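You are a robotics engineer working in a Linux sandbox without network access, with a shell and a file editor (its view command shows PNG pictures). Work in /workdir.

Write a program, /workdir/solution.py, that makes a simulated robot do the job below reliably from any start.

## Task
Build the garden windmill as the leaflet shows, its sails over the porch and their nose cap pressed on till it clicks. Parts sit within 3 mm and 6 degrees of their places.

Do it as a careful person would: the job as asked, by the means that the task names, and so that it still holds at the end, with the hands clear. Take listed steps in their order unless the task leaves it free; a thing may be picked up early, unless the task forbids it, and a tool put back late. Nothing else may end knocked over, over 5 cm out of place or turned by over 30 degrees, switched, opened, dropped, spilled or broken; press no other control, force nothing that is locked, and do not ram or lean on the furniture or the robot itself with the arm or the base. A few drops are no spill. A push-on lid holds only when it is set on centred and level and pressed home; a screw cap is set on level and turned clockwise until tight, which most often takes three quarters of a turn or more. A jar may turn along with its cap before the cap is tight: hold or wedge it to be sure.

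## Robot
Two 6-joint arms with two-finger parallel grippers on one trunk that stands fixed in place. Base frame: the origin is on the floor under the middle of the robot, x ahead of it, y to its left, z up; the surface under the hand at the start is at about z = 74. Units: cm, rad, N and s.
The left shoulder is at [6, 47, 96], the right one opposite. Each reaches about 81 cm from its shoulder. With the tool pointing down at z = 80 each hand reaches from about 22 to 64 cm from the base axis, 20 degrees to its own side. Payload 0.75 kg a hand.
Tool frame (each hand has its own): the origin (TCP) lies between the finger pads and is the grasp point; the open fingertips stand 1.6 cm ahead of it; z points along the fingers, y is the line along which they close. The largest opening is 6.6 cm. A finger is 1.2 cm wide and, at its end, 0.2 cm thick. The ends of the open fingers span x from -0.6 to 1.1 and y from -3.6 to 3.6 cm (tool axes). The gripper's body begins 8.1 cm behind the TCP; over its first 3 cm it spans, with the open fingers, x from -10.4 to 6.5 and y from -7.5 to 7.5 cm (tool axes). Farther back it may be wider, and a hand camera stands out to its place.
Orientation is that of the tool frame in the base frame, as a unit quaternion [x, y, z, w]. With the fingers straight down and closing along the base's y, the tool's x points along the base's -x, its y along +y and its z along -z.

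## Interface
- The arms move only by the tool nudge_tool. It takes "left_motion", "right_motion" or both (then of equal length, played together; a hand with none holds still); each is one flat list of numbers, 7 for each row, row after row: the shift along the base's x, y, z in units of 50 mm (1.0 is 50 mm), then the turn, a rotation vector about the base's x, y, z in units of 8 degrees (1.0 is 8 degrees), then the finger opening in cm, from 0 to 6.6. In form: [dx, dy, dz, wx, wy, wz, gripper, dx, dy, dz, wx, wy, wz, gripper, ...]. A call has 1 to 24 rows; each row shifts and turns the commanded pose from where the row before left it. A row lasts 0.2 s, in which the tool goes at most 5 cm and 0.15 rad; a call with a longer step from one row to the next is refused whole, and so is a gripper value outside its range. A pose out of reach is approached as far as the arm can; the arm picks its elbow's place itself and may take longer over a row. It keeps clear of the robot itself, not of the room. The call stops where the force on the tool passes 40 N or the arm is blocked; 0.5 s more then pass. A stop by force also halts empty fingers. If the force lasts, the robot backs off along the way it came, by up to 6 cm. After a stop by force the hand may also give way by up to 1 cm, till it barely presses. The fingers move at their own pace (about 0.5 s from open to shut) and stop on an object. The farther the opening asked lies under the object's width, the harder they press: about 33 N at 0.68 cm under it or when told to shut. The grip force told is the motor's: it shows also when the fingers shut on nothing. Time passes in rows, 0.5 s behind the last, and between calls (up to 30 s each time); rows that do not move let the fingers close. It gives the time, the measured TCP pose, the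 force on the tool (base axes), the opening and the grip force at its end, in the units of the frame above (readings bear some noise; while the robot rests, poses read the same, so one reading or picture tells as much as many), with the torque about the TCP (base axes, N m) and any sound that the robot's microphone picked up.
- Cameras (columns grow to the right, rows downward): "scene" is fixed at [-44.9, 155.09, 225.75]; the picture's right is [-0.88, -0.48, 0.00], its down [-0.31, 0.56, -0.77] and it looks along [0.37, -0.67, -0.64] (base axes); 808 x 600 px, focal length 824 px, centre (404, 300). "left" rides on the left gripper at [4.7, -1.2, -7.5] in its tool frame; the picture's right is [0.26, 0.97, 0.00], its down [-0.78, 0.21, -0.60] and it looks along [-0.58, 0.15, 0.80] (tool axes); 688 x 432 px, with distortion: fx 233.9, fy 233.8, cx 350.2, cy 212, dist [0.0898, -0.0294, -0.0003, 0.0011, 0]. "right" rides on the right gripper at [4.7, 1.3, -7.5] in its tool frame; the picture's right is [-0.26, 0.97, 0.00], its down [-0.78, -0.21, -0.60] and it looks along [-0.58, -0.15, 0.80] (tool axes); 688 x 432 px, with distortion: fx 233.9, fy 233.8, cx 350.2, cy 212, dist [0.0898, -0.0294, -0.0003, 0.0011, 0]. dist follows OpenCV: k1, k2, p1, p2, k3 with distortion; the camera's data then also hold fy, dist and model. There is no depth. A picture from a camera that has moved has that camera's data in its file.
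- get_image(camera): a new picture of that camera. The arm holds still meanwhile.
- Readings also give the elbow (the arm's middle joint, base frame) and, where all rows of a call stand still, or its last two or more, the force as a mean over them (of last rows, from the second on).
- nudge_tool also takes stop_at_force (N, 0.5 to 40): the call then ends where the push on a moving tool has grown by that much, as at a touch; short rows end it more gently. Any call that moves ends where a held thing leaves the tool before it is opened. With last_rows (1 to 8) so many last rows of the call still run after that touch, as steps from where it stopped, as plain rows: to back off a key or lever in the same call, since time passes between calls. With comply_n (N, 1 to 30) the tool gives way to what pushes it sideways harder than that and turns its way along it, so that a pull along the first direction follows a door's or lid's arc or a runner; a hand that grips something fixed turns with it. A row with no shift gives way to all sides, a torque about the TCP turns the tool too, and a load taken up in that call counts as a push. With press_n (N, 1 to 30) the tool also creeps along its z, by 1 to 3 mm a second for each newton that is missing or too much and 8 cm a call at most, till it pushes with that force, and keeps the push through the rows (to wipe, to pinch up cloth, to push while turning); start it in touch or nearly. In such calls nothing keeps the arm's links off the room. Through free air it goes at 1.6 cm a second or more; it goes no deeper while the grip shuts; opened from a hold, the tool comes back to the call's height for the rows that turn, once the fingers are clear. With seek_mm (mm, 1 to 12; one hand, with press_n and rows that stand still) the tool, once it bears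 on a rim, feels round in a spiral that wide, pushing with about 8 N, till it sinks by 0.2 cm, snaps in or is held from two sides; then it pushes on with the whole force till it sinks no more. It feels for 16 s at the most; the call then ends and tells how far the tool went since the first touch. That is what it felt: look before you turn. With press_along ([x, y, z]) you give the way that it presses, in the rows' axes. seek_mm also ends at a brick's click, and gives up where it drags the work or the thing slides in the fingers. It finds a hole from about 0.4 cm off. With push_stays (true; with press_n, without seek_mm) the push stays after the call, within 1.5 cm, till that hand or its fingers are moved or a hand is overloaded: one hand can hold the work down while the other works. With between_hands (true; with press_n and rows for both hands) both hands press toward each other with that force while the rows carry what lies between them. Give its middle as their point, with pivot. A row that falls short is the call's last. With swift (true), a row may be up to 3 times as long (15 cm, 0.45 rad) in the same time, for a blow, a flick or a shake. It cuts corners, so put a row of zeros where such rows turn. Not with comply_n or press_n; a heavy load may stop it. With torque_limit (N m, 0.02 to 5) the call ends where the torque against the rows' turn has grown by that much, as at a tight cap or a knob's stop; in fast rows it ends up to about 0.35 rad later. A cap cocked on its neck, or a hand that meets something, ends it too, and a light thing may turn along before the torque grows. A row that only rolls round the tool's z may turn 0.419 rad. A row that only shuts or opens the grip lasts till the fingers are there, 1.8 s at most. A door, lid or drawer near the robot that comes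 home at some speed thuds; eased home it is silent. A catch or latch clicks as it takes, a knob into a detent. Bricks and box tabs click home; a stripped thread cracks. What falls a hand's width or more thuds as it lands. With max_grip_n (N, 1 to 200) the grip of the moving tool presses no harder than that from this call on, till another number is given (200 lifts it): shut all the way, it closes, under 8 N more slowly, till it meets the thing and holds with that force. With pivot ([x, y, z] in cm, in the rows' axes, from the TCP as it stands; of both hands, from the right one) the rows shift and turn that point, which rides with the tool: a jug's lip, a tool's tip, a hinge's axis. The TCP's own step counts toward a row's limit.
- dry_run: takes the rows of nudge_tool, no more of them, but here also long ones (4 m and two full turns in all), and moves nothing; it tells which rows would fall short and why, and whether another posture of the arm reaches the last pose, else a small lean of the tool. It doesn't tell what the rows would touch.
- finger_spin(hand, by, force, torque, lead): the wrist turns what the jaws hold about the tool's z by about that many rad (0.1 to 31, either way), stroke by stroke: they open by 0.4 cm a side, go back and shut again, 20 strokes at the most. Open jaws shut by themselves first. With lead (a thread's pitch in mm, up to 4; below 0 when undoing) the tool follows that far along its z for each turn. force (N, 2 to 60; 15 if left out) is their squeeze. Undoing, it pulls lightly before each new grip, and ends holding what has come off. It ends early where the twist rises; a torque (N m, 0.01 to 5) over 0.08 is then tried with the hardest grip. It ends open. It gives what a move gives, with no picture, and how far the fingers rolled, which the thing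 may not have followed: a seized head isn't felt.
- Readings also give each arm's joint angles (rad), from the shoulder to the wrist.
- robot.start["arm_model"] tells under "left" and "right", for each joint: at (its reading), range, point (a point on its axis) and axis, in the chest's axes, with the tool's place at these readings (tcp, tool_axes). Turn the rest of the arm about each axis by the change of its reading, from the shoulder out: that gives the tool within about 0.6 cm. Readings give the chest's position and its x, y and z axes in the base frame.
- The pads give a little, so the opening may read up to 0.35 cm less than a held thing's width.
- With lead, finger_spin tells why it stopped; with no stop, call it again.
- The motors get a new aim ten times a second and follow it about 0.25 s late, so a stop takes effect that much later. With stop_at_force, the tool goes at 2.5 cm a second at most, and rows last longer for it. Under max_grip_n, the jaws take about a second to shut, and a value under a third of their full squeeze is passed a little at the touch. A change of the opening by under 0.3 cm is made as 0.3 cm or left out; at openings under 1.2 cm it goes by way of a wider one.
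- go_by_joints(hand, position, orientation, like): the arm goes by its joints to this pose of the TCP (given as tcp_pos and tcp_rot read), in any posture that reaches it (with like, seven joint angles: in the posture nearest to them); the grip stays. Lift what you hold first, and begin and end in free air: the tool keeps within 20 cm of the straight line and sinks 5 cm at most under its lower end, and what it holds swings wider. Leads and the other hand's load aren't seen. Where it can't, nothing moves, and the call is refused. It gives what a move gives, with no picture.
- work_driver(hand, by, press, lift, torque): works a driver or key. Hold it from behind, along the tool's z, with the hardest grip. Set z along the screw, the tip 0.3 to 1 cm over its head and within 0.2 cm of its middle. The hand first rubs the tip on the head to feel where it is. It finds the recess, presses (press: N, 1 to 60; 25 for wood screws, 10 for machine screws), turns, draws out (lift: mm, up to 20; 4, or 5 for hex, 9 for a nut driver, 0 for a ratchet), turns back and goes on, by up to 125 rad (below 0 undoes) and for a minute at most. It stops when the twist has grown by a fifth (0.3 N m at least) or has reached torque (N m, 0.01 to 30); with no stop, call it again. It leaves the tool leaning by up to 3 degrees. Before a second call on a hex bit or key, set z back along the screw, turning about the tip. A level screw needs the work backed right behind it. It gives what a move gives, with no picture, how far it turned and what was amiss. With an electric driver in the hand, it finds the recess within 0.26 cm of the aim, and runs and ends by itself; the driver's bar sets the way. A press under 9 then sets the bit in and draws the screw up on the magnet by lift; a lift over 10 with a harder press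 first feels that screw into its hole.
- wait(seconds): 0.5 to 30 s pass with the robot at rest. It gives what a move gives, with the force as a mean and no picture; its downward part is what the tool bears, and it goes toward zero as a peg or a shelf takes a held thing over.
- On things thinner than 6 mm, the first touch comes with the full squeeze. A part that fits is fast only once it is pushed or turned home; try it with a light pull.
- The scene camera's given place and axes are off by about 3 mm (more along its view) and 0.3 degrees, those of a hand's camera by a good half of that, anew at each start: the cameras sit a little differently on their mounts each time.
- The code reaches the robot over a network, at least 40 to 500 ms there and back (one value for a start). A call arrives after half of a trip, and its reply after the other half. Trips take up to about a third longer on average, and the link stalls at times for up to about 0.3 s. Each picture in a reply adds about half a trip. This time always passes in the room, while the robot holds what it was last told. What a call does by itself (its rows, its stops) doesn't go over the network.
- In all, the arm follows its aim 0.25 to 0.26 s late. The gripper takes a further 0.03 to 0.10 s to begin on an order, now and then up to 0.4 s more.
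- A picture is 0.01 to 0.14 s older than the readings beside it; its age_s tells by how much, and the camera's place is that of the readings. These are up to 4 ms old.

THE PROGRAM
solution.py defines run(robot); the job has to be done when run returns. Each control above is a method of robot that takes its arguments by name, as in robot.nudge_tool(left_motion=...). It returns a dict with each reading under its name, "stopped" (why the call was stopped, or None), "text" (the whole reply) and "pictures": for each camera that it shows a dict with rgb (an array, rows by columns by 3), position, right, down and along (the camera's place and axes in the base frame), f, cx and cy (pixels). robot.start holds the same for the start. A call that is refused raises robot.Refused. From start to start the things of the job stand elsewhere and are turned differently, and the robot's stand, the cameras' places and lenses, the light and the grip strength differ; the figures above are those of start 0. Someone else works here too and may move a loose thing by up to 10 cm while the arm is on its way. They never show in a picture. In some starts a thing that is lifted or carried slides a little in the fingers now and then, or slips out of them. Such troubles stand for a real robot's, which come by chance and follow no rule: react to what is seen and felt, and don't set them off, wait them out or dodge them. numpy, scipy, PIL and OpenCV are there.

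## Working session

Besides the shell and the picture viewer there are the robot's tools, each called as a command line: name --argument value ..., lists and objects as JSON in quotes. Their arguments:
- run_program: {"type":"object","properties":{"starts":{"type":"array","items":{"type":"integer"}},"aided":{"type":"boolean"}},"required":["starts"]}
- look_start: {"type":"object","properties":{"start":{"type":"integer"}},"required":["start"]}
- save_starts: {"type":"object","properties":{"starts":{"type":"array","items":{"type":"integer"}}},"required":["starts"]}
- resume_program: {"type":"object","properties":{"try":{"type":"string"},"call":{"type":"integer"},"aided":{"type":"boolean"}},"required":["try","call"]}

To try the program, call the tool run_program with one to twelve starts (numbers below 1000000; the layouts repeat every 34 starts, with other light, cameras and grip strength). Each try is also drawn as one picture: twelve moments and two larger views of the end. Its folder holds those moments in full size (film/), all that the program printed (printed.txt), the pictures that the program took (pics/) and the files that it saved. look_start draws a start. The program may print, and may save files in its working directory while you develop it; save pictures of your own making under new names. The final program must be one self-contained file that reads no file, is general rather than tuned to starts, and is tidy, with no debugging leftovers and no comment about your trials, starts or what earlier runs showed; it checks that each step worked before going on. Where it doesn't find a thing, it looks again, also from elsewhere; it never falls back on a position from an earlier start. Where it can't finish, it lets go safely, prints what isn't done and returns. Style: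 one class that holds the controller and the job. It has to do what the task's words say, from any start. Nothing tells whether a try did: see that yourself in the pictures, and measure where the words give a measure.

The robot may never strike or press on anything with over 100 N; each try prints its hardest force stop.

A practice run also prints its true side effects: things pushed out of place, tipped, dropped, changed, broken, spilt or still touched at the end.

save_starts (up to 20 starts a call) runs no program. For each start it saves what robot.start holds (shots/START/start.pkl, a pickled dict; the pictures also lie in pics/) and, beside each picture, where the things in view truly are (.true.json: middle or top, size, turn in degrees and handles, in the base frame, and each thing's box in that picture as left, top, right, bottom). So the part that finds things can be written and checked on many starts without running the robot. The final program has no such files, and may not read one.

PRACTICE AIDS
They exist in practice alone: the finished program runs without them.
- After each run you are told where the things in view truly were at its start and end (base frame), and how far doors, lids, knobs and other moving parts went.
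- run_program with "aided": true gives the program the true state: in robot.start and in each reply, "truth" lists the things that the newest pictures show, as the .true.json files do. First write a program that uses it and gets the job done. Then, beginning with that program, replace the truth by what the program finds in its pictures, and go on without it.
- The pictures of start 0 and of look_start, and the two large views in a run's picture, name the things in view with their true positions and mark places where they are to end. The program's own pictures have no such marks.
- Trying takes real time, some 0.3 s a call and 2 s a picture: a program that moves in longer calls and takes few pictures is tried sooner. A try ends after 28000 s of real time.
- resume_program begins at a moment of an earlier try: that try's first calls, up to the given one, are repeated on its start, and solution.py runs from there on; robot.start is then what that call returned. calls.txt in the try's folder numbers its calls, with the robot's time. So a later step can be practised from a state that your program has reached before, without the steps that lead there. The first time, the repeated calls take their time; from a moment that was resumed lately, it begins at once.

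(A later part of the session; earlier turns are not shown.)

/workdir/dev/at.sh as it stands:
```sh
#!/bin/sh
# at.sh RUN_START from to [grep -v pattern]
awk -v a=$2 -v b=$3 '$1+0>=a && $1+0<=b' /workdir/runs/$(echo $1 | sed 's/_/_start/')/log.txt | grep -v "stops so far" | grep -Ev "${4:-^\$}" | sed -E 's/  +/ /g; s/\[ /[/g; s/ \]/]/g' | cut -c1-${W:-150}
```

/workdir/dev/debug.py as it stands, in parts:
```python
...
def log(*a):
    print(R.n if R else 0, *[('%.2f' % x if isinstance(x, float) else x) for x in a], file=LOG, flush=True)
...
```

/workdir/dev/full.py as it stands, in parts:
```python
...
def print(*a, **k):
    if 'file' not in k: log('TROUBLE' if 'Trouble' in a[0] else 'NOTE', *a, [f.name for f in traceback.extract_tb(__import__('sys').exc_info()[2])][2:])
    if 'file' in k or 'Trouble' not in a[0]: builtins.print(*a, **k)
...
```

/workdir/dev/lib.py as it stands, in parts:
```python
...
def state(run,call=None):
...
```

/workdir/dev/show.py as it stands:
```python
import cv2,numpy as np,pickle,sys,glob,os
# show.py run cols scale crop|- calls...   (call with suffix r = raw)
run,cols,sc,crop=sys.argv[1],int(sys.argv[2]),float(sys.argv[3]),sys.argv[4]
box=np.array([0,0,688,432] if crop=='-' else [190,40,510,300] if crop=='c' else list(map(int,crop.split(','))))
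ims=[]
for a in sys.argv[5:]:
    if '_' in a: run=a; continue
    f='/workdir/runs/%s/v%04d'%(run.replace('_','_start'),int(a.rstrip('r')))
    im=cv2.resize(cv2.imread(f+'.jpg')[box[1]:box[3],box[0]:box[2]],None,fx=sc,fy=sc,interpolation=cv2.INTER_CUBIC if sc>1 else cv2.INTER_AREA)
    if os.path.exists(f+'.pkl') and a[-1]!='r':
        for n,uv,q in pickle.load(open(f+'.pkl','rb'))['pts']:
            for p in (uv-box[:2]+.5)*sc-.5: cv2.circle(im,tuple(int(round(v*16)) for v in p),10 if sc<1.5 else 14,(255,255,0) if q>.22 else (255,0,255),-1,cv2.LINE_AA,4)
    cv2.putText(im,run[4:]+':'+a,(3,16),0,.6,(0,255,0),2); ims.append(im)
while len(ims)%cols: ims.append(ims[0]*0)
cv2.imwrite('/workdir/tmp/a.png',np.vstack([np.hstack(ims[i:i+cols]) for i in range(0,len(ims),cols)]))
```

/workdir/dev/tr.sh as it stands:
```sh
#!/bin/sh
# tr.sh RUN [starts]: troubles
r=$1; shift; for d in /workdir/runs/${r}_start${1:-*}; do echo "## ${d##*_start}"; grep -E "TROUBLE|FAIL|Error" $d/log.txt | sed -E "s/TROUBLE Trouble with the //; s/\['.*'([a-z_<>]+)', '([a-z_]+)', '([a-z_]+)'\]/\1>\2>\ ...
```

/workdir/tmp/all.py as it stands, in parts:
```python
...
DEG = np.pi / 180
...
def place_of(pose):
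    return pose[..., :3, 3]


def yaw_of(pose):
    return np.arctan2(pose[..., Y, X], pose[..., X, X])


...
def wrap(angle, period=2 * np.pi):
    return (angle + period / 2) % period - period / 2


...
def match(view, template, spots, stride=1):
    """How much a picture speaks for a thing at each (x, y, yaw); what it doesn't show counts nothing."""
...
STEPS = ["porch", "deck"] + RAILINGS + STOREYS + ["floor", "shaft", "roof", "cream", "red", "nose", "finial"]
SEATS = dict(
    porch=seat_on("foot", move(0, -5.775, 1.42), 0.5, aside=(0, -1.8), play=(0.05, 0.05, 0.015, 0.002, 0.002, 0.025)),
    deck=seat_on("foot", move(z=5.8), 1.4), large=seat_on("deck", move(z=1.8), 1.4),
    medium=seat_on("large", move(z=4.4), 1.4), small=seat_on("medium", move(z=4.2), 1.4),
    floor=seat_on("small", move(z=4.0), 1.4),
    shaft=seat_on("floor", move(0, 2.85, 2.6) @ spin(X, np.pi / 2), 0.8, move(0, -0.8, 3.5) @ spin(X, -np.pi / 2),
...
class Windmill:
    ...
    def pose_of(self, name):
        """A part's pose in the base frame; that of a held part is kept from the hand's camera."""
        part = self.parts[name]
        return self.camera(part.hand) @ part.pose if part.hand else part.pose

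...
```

View /workdir/tmp/a.png

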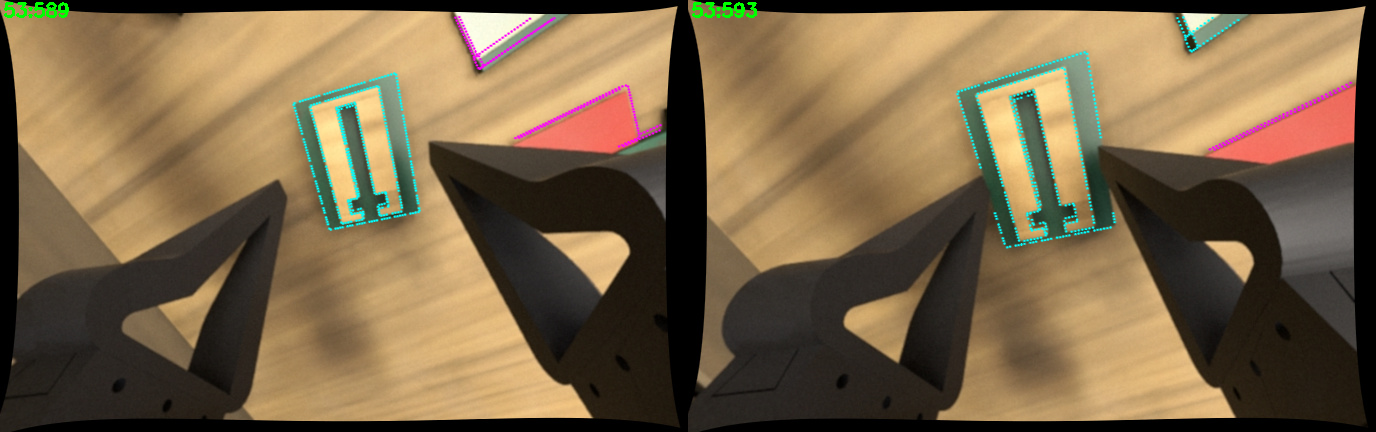

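```bash
cd /workdir && cat > tmp/c2.py <<'E'
import re,glob,numpy as np,collections
rows=collections.defaultdict(list)
for f in sorted(glob.glob('/workdir/runs/037_start*/log.txt')):
    name='foot'
    for l in open(f):
        m=re.match(r'\d+ plan (\w+)',l)
        if m: name=m.group(1)
        if ' at grip' in l:
            v=np.array(l.split('[')[1].split(']')[0].split(),float); rows[name].append(v)
            if np.linalg.norm(v[:3])>0.3: print(f.split('/')[3],name,l.strip())
np.set_printoptions(precision=2,suppress=True)
for n,r in rows.items(): r=np.array(r); print(n,len(r),r.mean(0)[:3],r.std(0)[:3])
E
python tmp/c2.py; grep -h "^[0-9]* slid" runs/037_start*/log.txt | sed -E 's/  +/ /g; s/\[ /[/g; s/ \]/]/g' | cut -c1-140
```

```text
037_start52 railing 297 at grip [ 0.16  0.06  0.27 -0.    0.   -0.  ]
037_start53 floor 593 at grip [-0.1  -0.   -0.75 -0.   -0.01 -0.  ]
037_start58 shaft 855 at grip [-0.05  0.02  0.37 -0.    0.   -0.  ]
floor 23 [ 0.02 -0.01  0.01] [0.05 0.04 0.17]
porch 23 [0.02 0.   0.06] [0.09 0.06 0.06]
deck 14 [0.02 0.01 0.03] [0.07 0.04 0.04]
railing 101 [0.   0.01 0.04] [0.07 0.07 0.07]
large 12 [ 0.   -0.03  0.03] [0.07 0.04 0.03]
medium 13 [ 0.02 -0.03  0.02] [0.06 0.04 0.04]
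small 12 [-0.01  0.01  0.  ] [0.06 0.06 0.04]
shaft 11 [-0.03  0.01  0.07] [0.05 0.05 0.11]
roof 23 [-0.01  0.01  0.06] [0.06 0.07 0.04]
cream 13 [0.01 0.01 0.07] [0.06 0.09 0.06]
red 17 [-0.01  0.02  0.07] [0.06 0.1  0.06]
nose 80 [0.02 0.   0.04] [0.08 0.05 0.04]
finial 21 [ 0.   -0.04  0.07] [0.05 0.06 0.05]
foot 11 [0.03 0.01 0.08] [0.08 0.05 0.06]
65 slide [51.73 -3.56 -1.72] [-5.24 -1.15 0.72] [-4.87 -1.02 0.45] 3.34 [-0.08 0.01 0. 0.27]
70 slid [-5.09 -1.12 0.55]
78 slide [46.64 -4.68 -1.18] [-5.32 -1.16 0.74] [-5.27 -1.52 0.49] 3.30 [-0.12 -0. -0. 0.25]
83 slid [-4.83 -0.88 0.5]
91 slide [41.81 -5.56 -0.68] [-5.81 -1.44 0.83] [-5.53 -1.8 0.54] 3.38 [-0.14 -0. 0. 0.29]
96 slid [-5.64 -1.26 0.63]
104 slide [49.5 -6.39 3.01] [-13.5 -0.61 0.] [-12.94 -1.01 -0.06] 2.99 [-0.02 -0. -0. 0.04]
109 slid [-13.19 -0.79 -0.02]
118 slide [36.31 -7.18 2.99] [-0.06 0.04 -0.75] [-0.72 0.38 -0.3] 3.71 [-0.15 0. -0.01 -0.43]
123 slid [-0.24 0.05 -0.23]
131 slide [36.06 -7.13 2.77] [-0.02 0.03 -0.84] [-0.29 0.15 -0.47] 3.57 [-0.11 0. -0. -0.38]
136 slid [-0.27 0.13 -0.52]
145 slide [35.79 -7. 2.25] [0.05 -0. -0.71] [-0.18 0.27 -0.31] 3.60 [-0.11 0. 0. -0.39]
150 slid [-0.16 0.27 -0.36]
158 slide [35.63 -6.73 1.89] [0.12 -0.09 -0.78] [0.21 -0.15 -0.36] 3.65 [-0.11 -0. -0. -0.41]
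163 slid [0.1 -0.17 -0.42]
172 slide [35.73 -6.9 1.47] [0.09 -0.03 -0.64] [-0.29 0.15 -0.2] 3.71 [-0.11 0. 0.01 -0.43]
177 slid [-0.19 0.17 -0.25]
185 slide [35.54 -6.73 1.22] [0.23 -0.14 -0.76] [0.32 -0.42 -0.3] 3.80 [-0.09 -0. -0. -0.46]
190 slid [0.11 -0.21 -0.28]
198 slide [35.64 -6.94 0.94] [0.18 -0.03 -0.61] [0.16 -0.23 -0.23] 3.57 [-0.1 -0. 0. -0.38]
203 slid [0.04 -0.08 -0.28]
211 slide [35.69 -7.02 0.66] [0.31 0.02 -0.81] [0.33 -0.2 -0.51] 3.39 [-0.1 -0. 0. -0.3]
216 slid [0.3 -0.18 -0.55]
83 slide [58.75 -8.48 1.02] [-11.37 3.74 -0.66] [-10.78 2.66 -0.61] 3.04 [-0.09 -0. 0.01 -0.08]
88 slid [-9.76 3.6 -0.66]
121 slide [41.6 -2.93 3.08] [-5.6 -1.07 0.] [-4.96 -1.55 -0.07] 3.00 [-0.08 0. 0. 0.05]
126 slid [-5.24 -1.17 -0.02]
135 slide [36.36 -4.11 3.06] [-0.07 0.02 -0.76] [0.02 -0.02 -0.23] 4.04 [-0.12 0. -0. -0.54]
140 slid [-0.19 -0.24 -0.19]
148 slide [36.16 -4.34 2.87] [-0.03 0.07 -0.72] [0.14 0.06 -0.22] 3.96 [-0.12 -0. -0. -0.51]
153 slid [-0.25 -0.26 -0.15]
161 slide [35.91 -4.6 2.73] [0.02 0.15 -0.83] [0.32 0.03 -0.33] 3.96 [-0.13 0. -0. -0.51]
166 slid [-0.3 -0.24 -0.17]
174 slide [35.61 -4.85 2.55] [0.1 0.21 -0.79] [-0.06 0.16 -0.31] 3.84 [-0.11 0. 0. -0.48]
179 slid [-0.04 0.17 -0.36]
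187 slide [35.57 -4.68 2.19] [0.11 0.17 -0.7] [0.49 -0.05 -0.21] 3.92 [-0.14 -0. 0. -0.5]
192 slid [-0.13 -0.04 -0.11]
200 slide [35.44 -4.71 2.08] [0.19 0.24 -0.84] [0.42 0.93 -0.89] 1.24 [0.41 0. -0.03 0.]
112 slide [41.09 -8.77 -1.32] [0. 0. 0.81] [-0.08 0.01 0.32] 3.93 [-0.11 -0. -0. 0.5]
117 slid [-0.41 -0.36 0.25]
125 slide [40.68 -9.13 -1.08] [0.2 0.18 0.69] [0.2 0.32 0.24] 3.80 [-0.13 0. 0. 0.46]
130 slid [-0.17 -0.19 0.16]
138 slide [40.51 -9.33 -0.92] [0.29 0.28 0.6] [0.25 0.39 0.17] 3.71 [-0.12 0. 0. 0.43]
143 slid [-0.04 -0.06 0.14]
151 slide [40.47 -9.39 -0.77] [0.31 0.31 0.5] [0.23 0.17 0.11] 3.64 [-0.15 -0.01 0. 0.4]
156 slid [0.05 -0.06 0.14]
164 slide [40.52 -9.45 -0.64] [0.57 0.68 0.79] [-0.34 2.22 0.85] 0.00 [0.32 0.02 -0.01 0.]
188 slide [40.78 -10.06 -0.56] [-2.39 1.53 0.59] [-1.92 1.27 0.22] 3.56 [-0.14 -0. -0. 0.37]
193 slid [-2.04 1.04 0.29]
201 slide [38.74 -9.02 -0.27] [-2.74 2.02 0.77] [-2.09 1.46 0.34] 3.72 [-0.13 -0.01 0. 0.43]
206 slid [-1.69 1.66 0.38]
214 slide [37.05 -7.36 0.11] [-1.05 0.36 0.31] [-0.98 0.42 0.08] 3.31 [-0.16 0. -0. 0.25]
219 slid [-1.04 0.35 0.14]
41 slide [43.01 7.85 1.07] [-5.01 0.07 -0.69] [-4.72 0.32 -0.39] 3.38 [-0.06 -0. 0. -0.29]
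46 slid [-4.57 -0.1 -0.47]
54 slide [38.45 7.76 0.6] [-5.45 0.24 -0.75] [-5.13 0.51 -0.47] 3.36 [-0.08 0. -0. -0.28]
59 slid [-5.37 0.19 -0.56]
175 slide [39.29 -1.22 -1.31] [-3.1 0.07 0.7] [-2.65 0.64 0.29] 3.71 [-0.13 -0. 0.01 0.43]
180 slid [-2.27 0.26 0.32]
189 slide [37.02 -0.96 -0.99] [-3.51 -0.02 0.82] [-3.08 -0.55 0.41] 3.71 [-0.01 -0.01 -0.01 0.43]
194 slid [-2.83 0.28 0.32]
202 slide [34.19 -0.68 -0.67] [-2.09 -0.16 0.66] [-1.44 -0.61 0.27] 3.65 [-0.05 -0. -0.01 0.41]
207 slid [-1.35 0.15 0.19]
215 slide [32.84 -0.53 -0.48] [-1.42 -0.24 0.54] [-1.19 -0.54 0.15] 3.62 [-0.09 -0. 0. 0.4]
220 slid [-1.17 -0.34 0.21]
228 slide [31.67 -0.87 -0.27] [-1.67 -0.13 0.77] [-1.48 -0.06 0.31] 3.83 [-0.07 0. -0. 0.47]
233 slid [-1.39 -0.49 0.27]
241 slide [30.28 -1.36 -0.] [-0.28 0.36 0.46] [-0.18 0.54 0.08] 3.57 [-0.08 0.01 -0. 0.38]
246 slid [-0.09 -0.05 0.07]
254 slide [30.19 -1.41 0.07] [-0.19 0.41 0.37] [-0.02 0.19 0.04] 3.45 [-0.04 -0.01 0. 0.32]
259 slid [-0.11 0.22 0.1]
267 slide [30.08 -1.2 0.17] [-0.08 0.2 0.24] [-0.01 -0.04 -0.03] 3.33 [-0.07 -0. 0. 0.26]
272 slid [-0.06 -0.02 0.02]
58 slide [54.19 -6.26 -1.63] [-0.01 -0. 0.69] [-0.05 -0.11 0.22] 3.84 [-0.12 0. -0. 0.48]
63 slid [-0.27 -0.18 0.27]
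71 slide [53.92 -6.44 -1.37] [0.12 0.09 0.83] [0.07 0.08 0.36] 3.87 [-0.22 -0. -0. 0.49]
76 slid [-0.21 -0.31 0.36]
84 slide [53.72 -6.74 -1.01] [0.23 0.24 0.65] [0.17 0.2 0.25] 3.65 [-0.19 -0. -0. 0.41]
89 slid [-0.12 -0.25 0.27]
97 slide [53.6 -7. -0.73] [0.29 0.37 0.48] [0.23 0.27 0.11] 3.55 [-0.16 -0.01 -0. 0.37]
102 slid [0.01 -0.13 0.15]
111 slide [53.61 -7.13 -0.58] [0.56 0.87 0.73] [0.18 1.19 0.25] 3.90 [-0.06 0. 0. 0.5]
116 slid [0.22 0.02 0.15]
124 slide [53.83 -7.11 -0.43] [0.34 0.85 0.56] [0.34 0.8 0.11] 3.78 [-0.08 -0. 0. 0.46]
129 slid [0.34 0.2 0.15]
138 slide [54.17 -6.91 -0.28] [-0. 0.65 0.36] [0.23 0.22 0.04] 3.42 [-0.03 0. -0. 0.31]
143 slid [0.04 0.18 0.11]
151 slide [54.22 -6.73 -0.16] [-0.04 0.47 0.21] [0.03 0.17 0.03] 3.17 [-0.07 -0. -0. 0.17]
156 slid [-0.06 0.16 0.07]
124 slide [53.72 -11.02 -1.4] [-4.91 1.34 0.61] [-4.7 0.83 0.32] 3.38 [-0.13 -0. -0. 0.29]
129 slid [-4.02 1.38 0.32]
137 slide [49.7 -9.65 -1.08] [-5.35 1.32 0.69] [-4.95 0.79 0.37] 3.44 [-0.11 -0. -0.01 0.32]
142 slid [-4.57 1.54 0.37]
150 slide [45.13 -8.11 -0.71] [-3.06 0.55 0.46] [-2.76 0.09 0.18] 3.38 [-0.15 -0.01 -0. 0.29]
155 slid [-2.9 0.51 0.27]
163 slide [42.23 -7.6 -0.44] [-3.23 0.6 0.58] [-2.84 0.15 0.24] 3.49 [-0.13 -0.01 -0. 0.34]
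168 slid [-3.12 0.3 0.34]
62 slide [41.47 -1.89 2.81] [-11.47 0.89 -0.] [-10.54 0.32 0.02] 3.00 [-0.09 0. 0. -0.05]
67 slid [-11.24 1.02 -0.02]
75 slide [30.23 -0.86 2.79] [-0.08 -0.05 -0.85] [0.37 -0.12 -0.35] 3.93 [-0.07 -0.01 -0. -0.5]
80 slid [-0.32 -0.5 -0.19]
88 slide [29.91 -1.37 2.6] [0.03 0.12 -0.78] [0.52 0.04 -0.29] 3.93 [-0.08 -0.01 0. -0.5]
93 slid [-0.24 -0.21 -0.15]
101 slide [29.67 -1.58 2.44] [0.11 0.19 -0.73] [0.67 0.12 -0.29] 3.78 [-0.1 -0.01 0. -0.46]
106 slid [-0.18 -0.13 -0.11]
114 slide [29.5 -1.71 2.33] [0.17 0.24 -0.69] [0.71 0.07 -0.27] 3.76 [-0.08 -0.01 0. -0.45]
119 slid [-0.18 -0.12 -0.1]
127 slide [29.32 -1.83 2.23] [0.23 0.28 -0.66] [-0.03 0.5 -0.2] 3.80 [-0.1 0. -0. -0.46]
132 slid [0.08 -0.04 -0.13]
140 slide [29.39 -1.88 2.1] [0.2 0.29 -0.61] [-0.01 0.48 -0.17] 3.74 [-0.06 0. -0. -0.44]
145 slid [0.09 -0.09 -0.12]
153 slide [29.48 -1.96 1.99] [0.26 0.48 -0.79] [0.2 0.61 -0.35] 3.78 [-0.07 0.01 -0. -0.46]
158 slid [0.05 -0.2 -0.19]
166 slide [29.53 -2.17 1.8] [0.23 0.58 -0.7] [0.27 0.75 -0.26] 3.78 [-0.12 0. -0. -0.46]
171 slid [0.05 0.02 -0.14]
179 slide [29.58 -2.15 1.66] [2.14 1.38 -0.7] [1.43 1.74 -0.3] 3.67 [-0.09 0.01 0. -0.41]
184 slid [1.16 1. -0.18]
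192 slide [30.74 -1.15 1.49] [1.75 1.05 -0.64] [1.18 1.3 -0.24] 3.65 [-0.1 0.01 0. -0.41]
197 slid [0.84 0.63 -0.14]
206 slide [31.58 -0.52 1.34] [2.21 1.26 -0.82] [1.72 0.16 -0.88] 0.78 [0.34 -0.02 -0.01 -0.]
234 slide [32.06 2.12 1.18] [-1.03 -0.06 -0.54] [-0.83 0.29 -0.13] 3.65 [-0.07 0.01 -0.01 -0.41]
239 slid [-0.48 -0.05 -0.12]
247 slide [31.58 2.07 1.06] [-0.79 -0.03 -0.46] [-0.57 0.1 -0.06] 3.63 [-0.07 0. -0. -0.4]
252 slid [-0.33 -0.13 -0.09]
260 slide [31.25 1.94 0.97] [-1.25 0.06 -0.77] [-1.32 0.06 -0.27] 3.93 [-0.06 0. 0. -0.5]
265 slid [-1.35 0.07 -0.32]
273 slide [29.9 2.01 0.65] [0.1 -0.01 -0.39] [0.16 0.05 -0.03] 3.49 [-0.05 0. -0. -0.34]
278 slid [0.07 0.13 -0.08]
286 slide [29.97 2.14 0.57] [0.03 -0.14 -0.29] [0.06 -0.11 -0.14] 3.15 [-0.01 0. -0.01 -0.16]
291 slid [-0.07 -0.08 -0.17]
231 slide [51.55 -16.5 1.22] [-7.78 -1.25 -0.76] [-7.56 -1.84 -0.59] 3.20 [-0.07 0. 0. -0.19]
236 slid [-6.7 -1.21 -0.61]
244 slide [44.85 -17.72 0.62] [-8.85 -1.28 -0.77] [-8.45 -1.8 -0.59] 3.20 [-0.07 -0.01 -0. -0.19]
249 slid [-8.64 -1.8 -0.66]
35 slide [43.63 -6.55 -1.59] [-4.63 -0.45 0.] [-4.49 -0.83 -0.05] 2.99 [-0.14 -0. -0. 0.04]
40 slid [-4.47 -0.74 -0.01]
48 slide [39.15 -7.29 -1.6] [-0.05 0.1 0.68] [-0.07 -0.05 0.23] 3.77 [-0.21 -0.01 -0.01 0.45]
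53 slid [-0.41 -0.14 0.24]
61 slide [38.74 -7.43 -1.36] [0.13 0.21 0.83] [0.07 0.12 0.39] 3.79 [-0.2 -0.01 -0. 0.46]
66 slid [-0.3 -0.22 0.33]
74 slide [38.44 -7.64 -1.03] [0.28 0.32 0.66] [0.22 0.4 0.23] 3.77 [-0.2 -0. 0. 0.45]
79 slid [-0.1 -0.09 0.16]
87 slide [38.34 -7.74 -0.87] [0.33 0.37 0.56] [0.23 0.02 0.22] 3.49 [-0.2 -0.01 0. 0.34]
92 slid [0.14 -0.06 0.28]
100 slide [38.48 -7.79 -0.59] [0.52 0.79 0.74] [0.16 0.89 0.32] 3.72 [-0.2 -0. -0. 0.43]
105 slid [0.09 -0.02 0.14]
113 slide [38.57 -7.82 -0.45] [0.43 0.82 0.59] [0.21 0.64 0.16] 3.74 [-0.21 -0.01 0. 0.44]
118 slid [0.18 0.18 0.12]
126 slide [38.75 -7.64 -0.33] [0.25 0.64 0.43] [0.15 0.48 0.06] 3.57 [-0.22 -0.01 0. 0.38]
131 slid [0.06 0.05 0.07]
139 slide [38.8 -7.59 -0.26] [0.2 0.59 0.33] [0.18 0.47 0.02] 3.43 [-0.07 -0.01 -0. 0.31]
144 slid [0.06 0.05 0.05]
```

```bash
cd /workdir && dev/tr.sh 037 | cut -c1-170; W=170 dev/at.sh 037_54 985 1030 "  look"; W=170 dev/at.sh 037_54 1085 1125 "  look"; W=170 dev/at.sh 037_58 1080 1120 "  look"
```

```text
## 48
529 medium: the medium is not where it was. carry>take>reach_for
## 49
82 foot: the move was cut short (stopped in row 17 (right hand): the held thing left the tool; the commanded pose is now the measured one). drive>drive>check_move
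143 deck: the move was cut short (stopped in row 7 (left hand): the held thing left the tool; the commanded pose is now the measured one). drive>drive>check_move
171 deck: the move was cut short (stopped in row 5 (left hand): the held thing left the tool; the commanded pose is now the measured one). drive>drive>check_move
## 50
## 51
97 foot: the move was cut short (stopped in row 14 (right hand): the held thing left the tool; the commanded pose is now the measured one). drive>drive>check_move
201 foot: the move was cut short (stopped (right hand): the held thing left the tool; the commanded pose is now the measured one). let_go>set_aim>check_move
776 shaft: the shaft is not where it was. carry>take>reach_for
## 52
87 foot: the move was cut short (stopped in row 15 (right hand): the held thing left the tool; the commanded pose is now the measured one). drive>drive>check_move
165 foot: the move was cut short (stopped (right hand): the held thing left the tool; the commanded pose is now the measured one). let_go>set_aim>check_move
772 shaft: the shaft is not where it was. carry>take>reach_for
1000 nose: the roof is not where it was. deliver>press_home>reach_for
## 53
593 floor: the jaws did not get round the floor. carry>take>reach_for
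594 floor: a pose is out of reach. ['let_go', 'glide', 'posture'] 595 596 597 598 599 600
601 TROUBLE Trouble in taking the hands clear: a pose is out of reach. ['let_go', 'glide', 'posture'] 602 603
## 54
101 foot: the foot is not where it was. ['place_foot', 'slide_foot', 'reach_for']
122 foot: the move was cut short (stopped in row 13 (right hand): the held thing left the tool; the commanded pose is now the measured one). drive>drive>check_move
149 foot: the move was cut short (stopped in row 12 (right hand): the held thing left the tool; the commanded pose is now the measured one). drive>drive>check_move
844 shaft: the shaft is not where it was. carry>take>reach_for
1015 cream: the cream does not sit right. carry>deliver>confirm
1110 red: the red does not sit right. carry>deliver>confirm
## 55
165 foot: the move was cut short (stopped in row 19 (right hand): the held thing left the tool; the commanded pose is now the measured one). drive>drive>check_move
## 56
105 foot: the foot is not where it was. ['place_foot', 'slide_foot', 'reach_for']
## 57
207 foot: the move was cut short (stopped (left hand): the held thing left the tool; the commanded pose is now the measured one). let_go>set_aim>check_move
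770 medium: the move was cut short (stopped in row 7 (left hand): the held thing left the tool; the commanded pose is now the measured one). drive>drive>check_move
885 shaft: the shaft is not where it was. carry>take>reach_for
925 shaft: the shaft is nowhere to be seen. []
## 58
156 foot: the move was cut short (stopped in row 11 (right hand): the held thing left the tool; the commanded pose is now the measured one). drive>drive>check_move
173 foot: no hand can take the red away. ['place_foot', 'set_aside'] 173 173 173 173
204 foot: the move was cut short (stopped in row 9 (right hand): the held thing left the tool; the commanded pose is now the measured one). drive>drive>check_move
844 shaft: the shaft is not where it was. carry>take>reach_for
1108 red: the red does not sit right. carry>deliver>confirm
## 59
765 shaft: the shaft is not where it was. carry>take>reach_for
989 hover [0. 0. 1.08] [-0.13 -0.09 1.13 -0. -0.01 0.] [-0.04 -0.04 0.01]
992 hover [0. 0. 1.08] [0.04 -0.05 1.03 0. 0. 0.] [-0.04 -0.04 0.01]
995 lower [-0.06 0.03 0.85 -0. -0. 0.] [0.01 0. -0.]
998 lower [0.06 0.02 0.49 -0. 0. 0.] [-0.02 -0.03 -0.02]
1001 lower [-0.09 0.02 0.09 0. -0.02 0.01] [0.1 -0.01 0.13]
1007 left cream True [-0.01 -0.05 0.26 0.01 -0.01 0.]
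1015 review cream 2
1015 TROUBLE Trouble with the cream: the cream does not sit right. ['advance', '<genexpr>', 'carry', 'deliver', 'confirm']
1020 review cream 2
1020 ===== cream cpu 273
1020 plan cream to shaft skew 0.00 right 0.60 2.80 -0.00
1027 at grip [-0. 0.11 0.02 0. -0. -0.]
1030 hover [0. 0. 0.53] [-0.02 0.02 0.49 0.01 -0. -0.] [0. 0. 0.]
1086 lower [-0.01 -0.04 0.89 0. 0.01 0.] [-0. -0.02 -0.14]
1089 lower [-0.03 -0.01 0.67 0. -0. -0.] [-0.02 -0.01 -0.14]
1092 lower [0.05 -0.04 0.42 0. -0.02 -0.01] [0.07 -0.01 -0.15]
1095 lower [0.05 0.01 0.19 0.01 0. 0.01] [0.05 0.02 -0.18]
1098 lower [0.03 0.03 0.03 -0.01 0.01 0.01] [-0. 0.02 -0.22]
1104 left red True [-0.05 -0.27 -0.14 0.03 -0. -0.01]
1110 review red 2
1110 TROUBLE Trouble with the red: the red does not sit right. ['advance', '<genexpr>', 'carry', 'deliver', 'confirm']
1114 review red 2
1114 ===== red cpu 286
1114 plan red to shaft skew 0.00 right 0.22 2.80 0.17
1121 at grip [-0.03 0.07 0.05 -0. -0. -0.]
1124 hover [0. 0. 0.2] [0.09 0.02 0.19 -0.01 -0. -0.] [0. 0. 0.]
1080 lower [0.11 -0.05 1.14 0.01 0. 0.] [-0.02 0.02 -0.03]
1083 lower [-0.01 0. 0.9 -0.01 -0. 0.01] [-0.03 0. -0.04]
1086 lower [-0.06 -0.02 0.52 -0.02 -0. 0.] [-0.01 -0.08 0.05]
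1089 lower [-0.02 -0.07 0.4 -0. 0. -0.] [-0.03 -0.1 -0.04]
1092 lower [-0.02 -0.06 0.18 -0. 0.01 0.] [-0.06 -0.15 -0.08]
1095 lower [-0.01 -0.06 0.03 -0.01 -0. 0.01] [-0.02 -0.23 -0.18]
1101 left red True [-0.06 -0.43 -0.08 0.03 -0. -0.01]
1108 review red 2
1108 TROUBLE Trouble with the red: the red does not sit right. ['advance', '<genexpr>', 'carry', 'deliver', 'confirm']
1116 review red 1
1116 ===== red cpu 270
1116 plan red to shaft skew 0.00 right 0.24 2.80 -0.17
```

View /workdir/start0/pics/000_scene.png

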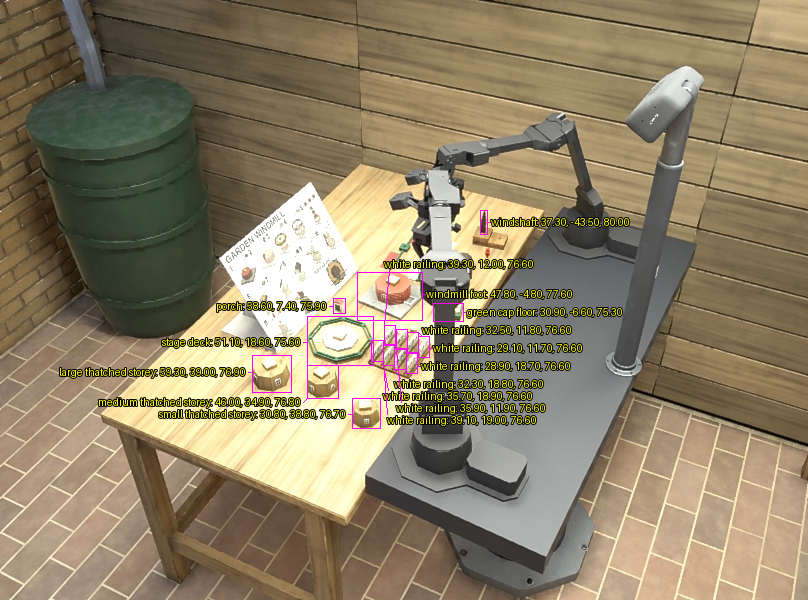

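```bash
cd /workdir && ls runs/037_start50 | grep -v "^v0\|^v1\|^state" ; cat dev/offs.py; python dev/offs.py 037
```

```text
calls.txt
edge.txt
film
film.png
log.txt
pics
printed.txt
push.txt
solution.py
"""offs.py RUN(s) part...: scatter of offsets at which a part stalled (x) or went in (o)"""
import sys,glob,re,numpy as np,cv2
runs=sys.argv[1].split(','); parts=sys.argv[2:]; ims=[]
RIM=dict(porch=.5,railing=.77,deck=1.4,large=1.4,medium=1.4,small=1.4,floor=1.4,shaft=.8,roof=.8,cream=1.2,red=1.2,finial=1.1,nose=.9)
for part in parts:
    im=np.full((480,480,3),255,np.uint8); P=lambda p:(int(240+p[0]*600),int(240-p[1]*600)); tries=[]
    for k in range(-4,5): cv2.line(im,P((k/10,-1)),P((k/10,1)),(220 if k else 120,)*3); cv2.line(im,P((-1,k/10)),P((1,k/10)),(220 if k else 120,)*3)
    for i,f in enumerate(sorted(sum([glob.glob(f'/workdir/runs/{r}_start*/log.txt') for r in runs],[]))):
        s=f.split('start')[1].split('/')[0]; on=False; seq=[]; col=tuple(int(c) for c in cv2.applyColorMap(np.uint8([[i*77%256]]),cv2.COLORMAP_HSV)[0,0]*.75); n=0
        for l in open(f):
            t=l.split()
            if len(t)<2: continue
            if t[1]=='lower' and on: seq.append([float(x) for x in re.findall(r'-?\d+\.\d*',l)][:6])
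            elif t[1] not in('look','upset','NOTE') and seq:
                a=np.array(seq); ok=a[-1,2]<(.45 if part=='nose' else .25); p=a[np.abs(a[:,2]-RIM.get(part,1.4)).argmin()] if ok else a[-1]; n+=1
                if ok: cv2.circle(im,P(p),6,col,2); part=='railing' or cv2.putText(im,s,P(p+.01),0,.4,col,1); tries.append(n); n=0
                else: cv2.drawMarker(im,P(p),col,cv2.MARKER_TILTED_CROSS,8,1)
                seq=[]
            if t[1]=='plan': on=(t[2]==part or part=='peg' and t[2] in('deck','large','medium','small','floor')) and 'to None' not in l and 'to rack' not in l and 'to block' not in l
            if t[1]=='TROUBLE': on=False
    cv2.putText(im,part,(4,18),0,.6,(0,0,0),2); ims.append(im); print(part,'tries',np.bincount(tries))
while len(ims)%4 and len(ims)>4: ims.append(ims[0]*0)
cv2.imwrite('/workdir/tmp/a.png',np.vstack([np.hstack(ims[i:i+4]) for i in range(0,len(ims),4)]))Traceback (most recent call last):
  File "/workdir/dev/offs.py", line 23, in <module>
    cv2.imwrite('/workdir/tmp/a.png',np.vstack([np.hstack(ims[i:i+4]) for i in range(0,len(ims),4)]))
                                     ~~~~~~~~~^^^^^^^^^^^^^^^^^^^^^^^^^^^^^^^^^^^^^^^^^^^^^^^^^^^^^^
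    return _nx.concatenate(arrs, 0, dtype=dtype, casting=casting)
           ~~~~~~~~~~~~~~~^^^^^^^^^^^^^^^^^^^^^^^^^^^^^^^^^^^^^^^
ValueError: need at least one array to concatenate
```

```bash
cd /workdir && for s in 48 49 50 51 52 55 56 57 58 59; do echo "## $s"; grep " press " runs/037_start$s/log.txt | sed -E 's/  +/ /g; s/\[ /[/g; s/ \]/]/g' | awk '{a[NR]=$0} END{print a[2]; print a[NR-4]; print a[NR-2]; print a[NR-1]; print a[NR]}'; grep "left nose" runs/037_start$s/log.txt | tail -1; done; cat > tmp/c3.py <<'E'
exec(open('/workdir/dev/lib.py').read())
for s in (48,49,50,51,52,55,56,57,58,59):
    w=state('037_%d'%s); poses=dict(foot=w.pose_of('foot'))
    for n in STEPS: poses[n]=poses[SEATS[n].on]@SEATS[n].pose
    print(s,*[(n,(place_of(w.pose_of(n)-poses[n])@poses['foot'][:3,:3]).round(2).tolist()) for n in ('floor','nose')], round(wrap(yaw_of(w.pose_of('floor'))-yaw_of(poses['floor']))/DEG,1))
E
python tmp/c3.py
```

```text
## 48
887 press 2.00 0.04 [-0. 0. -0.] [0.04 -0.04 -0.01]
892 press 12.00 0.06 [-0.02 0.01 0.02] [0.02 -0.05 -0.01]
894 press 8.00 0.14 [-0.04 0.09 0.01] [0.02 -0.05 0.]
895 press 2.00 0.14 [-0.04 0.09 0.03] [0.02 -0.05 0.01]
896 press 0.00 0.10 [-0.04 0.08 0.02] [0.03 -0.02 0.]
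905 left nose True [ 0.01  0.05 -0.02  0.01  0.01 -0.  ]
## 49
1090 press 2.00 -0.01 [0.03 -0.01 0.01] [-0. -0. 0.02]
1097 press 16.00 0.03 [0.04 -0.02 -0.02] [-0.06 -0.04 0.1]
1099 press 12.00 0.12 [-0.01 0.02 -0.02] [-0.05 -0.09 0.12]
1100 press 6.00 0.11 [0.01 0.03 0.01] [-0.03 -0.07 0.1]
1101 press 0.00 0.05 [-0. 0.03 0.01] [-0.02 -0.02 0.06]
1110 left nose True [0.05 0.03 0.   0.   0.01 0.01]
## 50
1319 press 2.00 -0.02 [-0. 0. 0.] [0. 0.02 0.01]
1325 press 14.00 0.17 [-0.01 0.14 0.05] [-0.07 -0.03 0.09]
1327 press 10.00 0.24 [0.02 0.19 0.05] [-0.05 -0.06 0.11]
1328 press 4.00 0.23 [0.02 0.19 0.05] [-0.05 -0.05 0.09]
1329 press 0.00 0.24 [0.02 0.19 0.05] [0.06 -0.05 0.07]
1338 left nose True [ 0.02  0.04  0.03  0.    0.01 -0.  ]
## 51
1086 press 2.00 0.04 [-0.01 -0.02 0.04] [0.01 -0.06 0.07]
1096 press 22.00 0.42 [0.04 0.22 -0.03] [-0.09 -0.2 -0.]
1098 press 10.00 0.45 [0.1 0.23 -0.03] [-0.06 -0.22 0.]
1099 press 4.00 0.48 [0.08 0.28 -0.05] [-0.06 -0.2 0.]
1100 press 0.00 0.34 [0.09 0.29 -0.05] [0.03 -0.05 0.1]
1109 left nose True [ 0.   -0.   -0.05  0.01 -0.   -0.  ]
## 52
1034 press 2.00 0.01 [0.01 -0. 0.01] [-0. -0.01 -0.01]
1044 press 22.00 0.55 [-0.05 0.43 0.07] [-0.12 -0.12 0.09]
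1046 press 10.00 0.55 [0.03 0.45 0.06] [-0.07 -0.1 0.08]
1047 press 4.00 0.55 [0.03 0.45 0.07] [-0.05 -0.1 0.05]
1048 press 0.00 0.50 [0.03 0.46 0.07] [0.01 -0.04 0.04]
1057 left nose True [-0.02  0.03 -0.01  0.01 -0.01 -0.  ]
## 55
1026 press 2.00 0.07 [-0.01 0.05 -0.03] [0.01 -0.02 0.02]
1035 press 20.00 0.29 [0.02 0.22 0.02] [-0.06 -0.07 0.08]
1037 press 8.00 0.25 [-0.03 0.2 -0.03] [-0.06 -0.05 0.07]
1038 press 2.00 0.22 [-0.06 0.19 -0.02] [-0.05 -0.03 0.06]
1039 press 0.00 0.18 [-0.06 0.18 -0.02] [-0.02 -0. 0.04]
1048 left nose True [-0.02  0.01  0.07 -0.    0.   -0.  ]
## 56
1020 press 2.00 0.02 [0.01 0.01 -0.01] [-0.01 -0.01 -0.]
1027 press 16.00 0.09 [-0.03 0.02 -0.04] [-0.06 -0.08 0.06]
1029 press 12.00 0.21 [-0.08 0.11 -0.03] [-0.08 -0.1 0.07]
1030 press 6.00 0.22 [-0.04 0.14 0.01] [-0.06 -0.09 0.1]
1031 press 0.00 0.21 [-0.04 0.16 0.02] [-0.05 -0.05 0.13]
1040 left nose True [-0.    0.03 -0.02  0.   -0.01 -0.  ]
## 57
1164 press 2.00 -0.00 [0. -0. 0.] [0. 0. 0.01]
1171 press 16.00 0.06 [-0.05 0.05 0.] [0.03 -0. 0.01]
1173 press 12.00 0.14 [-0.07 0.13 0.03] [0.03 -0.01 0.02]
1174 press 6.00 0.13 [-0.06 0.13 0.03] [0.03 -0. 0.02]
1175 press 0.00 0.12 [-0.05 0.12 0.03] [0.02 0. 0.02]
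1184 left nose True [ 0.01  0.02  0.08 -0.   -0.    0.  ]
## 58
1186 press 2.00 0.01 [0.02 -0.01 0.01] [0.01 -0.02 -0.04]
1193 press 16.00 0.04 [0.03 0.04 0.08] [-0.05 0. 0.07]
1195 press 12.00 0.17 [0.01 0.1 0.08] [-0.06 -0.07 0.18]
1196 press 6.00 0.16 [0.01 0.11 0.07] [-0.04 -0.06 0.21]
1197 press 0.00 0.13 [-0.01 0.14 0.07] [-0.04 0.01 0.03]
1206 left nose True [ 0.02  0.03 -0.02  0.02 -0.01 -0.01]
## 59
1009 press 2.00 0.00 [-0.01 0.01 0.] [-0.03 0. -0.01]
1019 press 22.00 0.12 [-0.09 0.03 0.] [-0.06 -0.09 0.08]
1021 press 10.00 0.15 [-0.07 0.04 0.] [-0.06 -0.11 0.09]
1022 press 4.00 0.15 [-0.07 0.05 0.] [-0.04 -0.1 0.05]
1023 press 0.00 0.18 [-0.01 0.1 0.03] [-0.03 -0.08 0.01]
1032 left nose True [-0.03  0.06 -0.    0.    0.01 -0.  ]
48 ('floor', [0.04, -0.0, -0.01]) ('nose', [0.41, 0.05, -0.01]) 2.6
49 ('floor', [0.02, 0.07, -0.01]) ('nose', [-0.01, 0.1, -0.01]) 0.0
50 ('floor', [0.08, 0.12, -0.01]) ('nose', [0.26, 0.18, -0.02]) 1.2
51 ('floor', [-0.06, 0.11, -0.0]) ('nose', [0.08, 0.12, 0.01]) 0.8
52 ('floor', [0.13, 0.17, -0.0]) ('nose', [0.2, 0.28, 0.01]) 0.2
55 ('floor', [0.07, -0.01, 0.01]) ('nose', [0.57, 0.02, 0.0]) 3.5
56 ('floor', [0.06, 0.11, -0.02]) ('nose', [0.21, 0.12, -0.02]) 0.9
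57 ('floor', [0.02, 0.12, 0.0]) ('nose', [0.3, 0.2, -0.02]) 2.0
58 ('floor', [0.06, 0.1, 0.01]) ('nose', [0.35, 0.22, 0.02]) 2.2
59 ('floor', [-0.05, -0.04, 0.01]) ('nose', [0.13, -0.05, 0.03]) 1.4
```

```bash
cd /workdir && W=200 dev/at.sh 037_58 1094 1150 | cut -c1-190; cd dev; python show.py 037_58 2 1 - 1100 1101 1105 1108
```

```text
1094 look left foo:45 dec:40 cre:40 roo:52 lar:67 med:59 flo:81 sma:60 rac:75 rai8:57 rai7:65 rai6:46 rai1:55 rai2:64 red:31
1095 look right cre:52 dec:36 roo:37 foo:30 sha:10 lar:32 rai1:47 rai8:47 red:40
1095 lower [-0.01 -0.06 0.03 -0.01 -0. 0.01] [-0.02 -0.23 -0.18]
1100 look right cre:45 dec:28 foo:28 roo:36 sma:12 flo:10 lar:41 med:39 sha:1 rai2:52 rai1:43 rai8:51 rai7:51 rai4:55 rai3:33 red:45
1101 look left foo:40 dec:39 cre:13 red:30 roo:47 lar:65 med:55 sma:57 flo:71 rac:76 rai8:64 rai7:61 rai6:59 rai1:49 rai2:55
1101 left red True [-0.06 -0.43 -0.08 0.03 -0. -0.01]
1106 look right cre:10 roo:48 dec:11 rai8:59 rai2:59 fin:61 red:43
1108 look right cre:42 dec:25 foo:30 roo:24 flo:41 sha:3 sma:33 lar:33 rai3:45 rai5:42 rai4:52 rai1:51 rai8:57 rai7:47 rai2:44 red:39
1108 review red 2
1108 TROUBLE Trouble with the red: the red does not sit right. ['advance', '<genexpr>', 'carry', 'deliver', 'confirm']
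1111 look right cre:48 dec:33 rac:49 lar:43 med:45 roo:39 sma:49 flo:19 sha:2 rai6:58 rai3:55 rai2:47 rai4:49 rai7:58 red:46
1113 look right cre:23 dec:28 foo:32 roo:27 rac:38 flo:34 sha:8 lar:62 med:54 sma:56 rai2:54 rai3:33 rai5:48 rai4:59 rai1:78 red:19
1116 look right cre:37 dec:23 foo:32 rac:40 flo:49 roo:52 lar:61 sma:42 sha:4 rai6:64 rai2:61 rai5:48 rai1:61 red:43
1116 review red 1
1116 ===== red cpu 270
1116 plan red to shaft skew 0.00 right 0.24 2.80 -0.17
1119 look right cre:50 dec:27 foo:32 roo:42 flo:43 lar:34 med:58 sha:6 rai2:59 rai1:46 rai8:56 rai3:55 rai7:58 rai6:53 rai4:47 red:47
1123 look right cre:47 red:44 dec:25 roo:34 foo:32 flo:47 lar:38 sha:2 rai1:50 rai8:65 rai6:51 rai7:55 rai2:55
1123 at grip [0.01 0.12 0.05 0. 0. -0.]
1126 look right cre:9 dec:31 roo:38 foo:32 lar:26 sha:19 rai1:37 rai8:45 red:40
1126 hover [0. 0. 0.25] [0.07 -0.12 0.33 0. -0. 0.] [0. 0. 0.]
1128 look right cre:10 dec:32 roo:42 foo:33 sha:9 lar:31 rai1:43 rai8:42 red:40
1128 hover [0. 0. 0.25] [0.07 -0.09 0.28 0. -0. 0.01] [0. 0. 0.]
1130 look right cre:10 dec:30 roo:41 foo:29 lar:30 sha:10 rai1:47 rai8:50 red:40
1130 hover [0. 0. 0.25] [0.03 -0.07 0.23 -0. 0. -0.] [0. 0. 0.]
1132 look right cre:5 dec:31 roo:26 foo:27 sha:17 lar:35 rai1:47 rai8:49 red:41
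1132 hover [0. 0. 0.25] [0.03 0.07 0.29 0. -0. -0.] [0. 0. 0.]
1134 look right cre:52 dec:33 roo:37 foo:32 sha:14 lar:28 rai1:43 rai8:51 red:41
1134 lower [0.1 -0.01 0.01 0.02 0. 0.01] [-0.03 0.03 0.02]
1139 look right cre:58 dec:27 foo:29 roo:38 flo:51 sma:67 lar:45 med:37 sha:12 rai2:61 rai1:43 rai8:53 rai7:50 rai4:56 rai3:43 red:47
1139 left red True [0. -0.01 -0.02 0.01 -0. -0.]
1139 ===== nose cpu 273
1139 plan nose to shaft skew 0.00 right 1.71 2.00 -0.17
1142 look right fin:52 nos:64
1146 look right nos:45 fin:68
1146 at grip [0.04 -0.01 0.08 0. 0. -0.01]
1149 look right fin:52 nos:50
1149 held 1.95 [-0.02 -0.02 -0.11 -0. -0.01 0.][ WARN:0@0.033] global loadsave.cpp:275 findDecoder imread_('/workdir/runs/037_start58/v1105.jpg'): can't open/read file: check file path/integrity
Traceback (most recent call last):
  File "/workdir/dev/show.py", line 9, in <module>
    im=cv2.resize(cv2.imread(f+'.jpg')[box[1]:box[3],box[0]:box[2]],None,fx=sc,fy=sc,interpolation=cv2.INTER_CUBIC if sc>1 else cv2.INTER_AREA)
                  ~~~~~~~~~~~~~~~~~~~~^^^^^^^^^^^^^^^^^^^^^^^^^^^^^
TypeError: 'NoneType' object is not subscriptable
```

```bash
cd /workdir/dev; python show.py 037_58 2 1 - 1094 1101 1100 1106 1108 1139
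```

```text
(no output)
```

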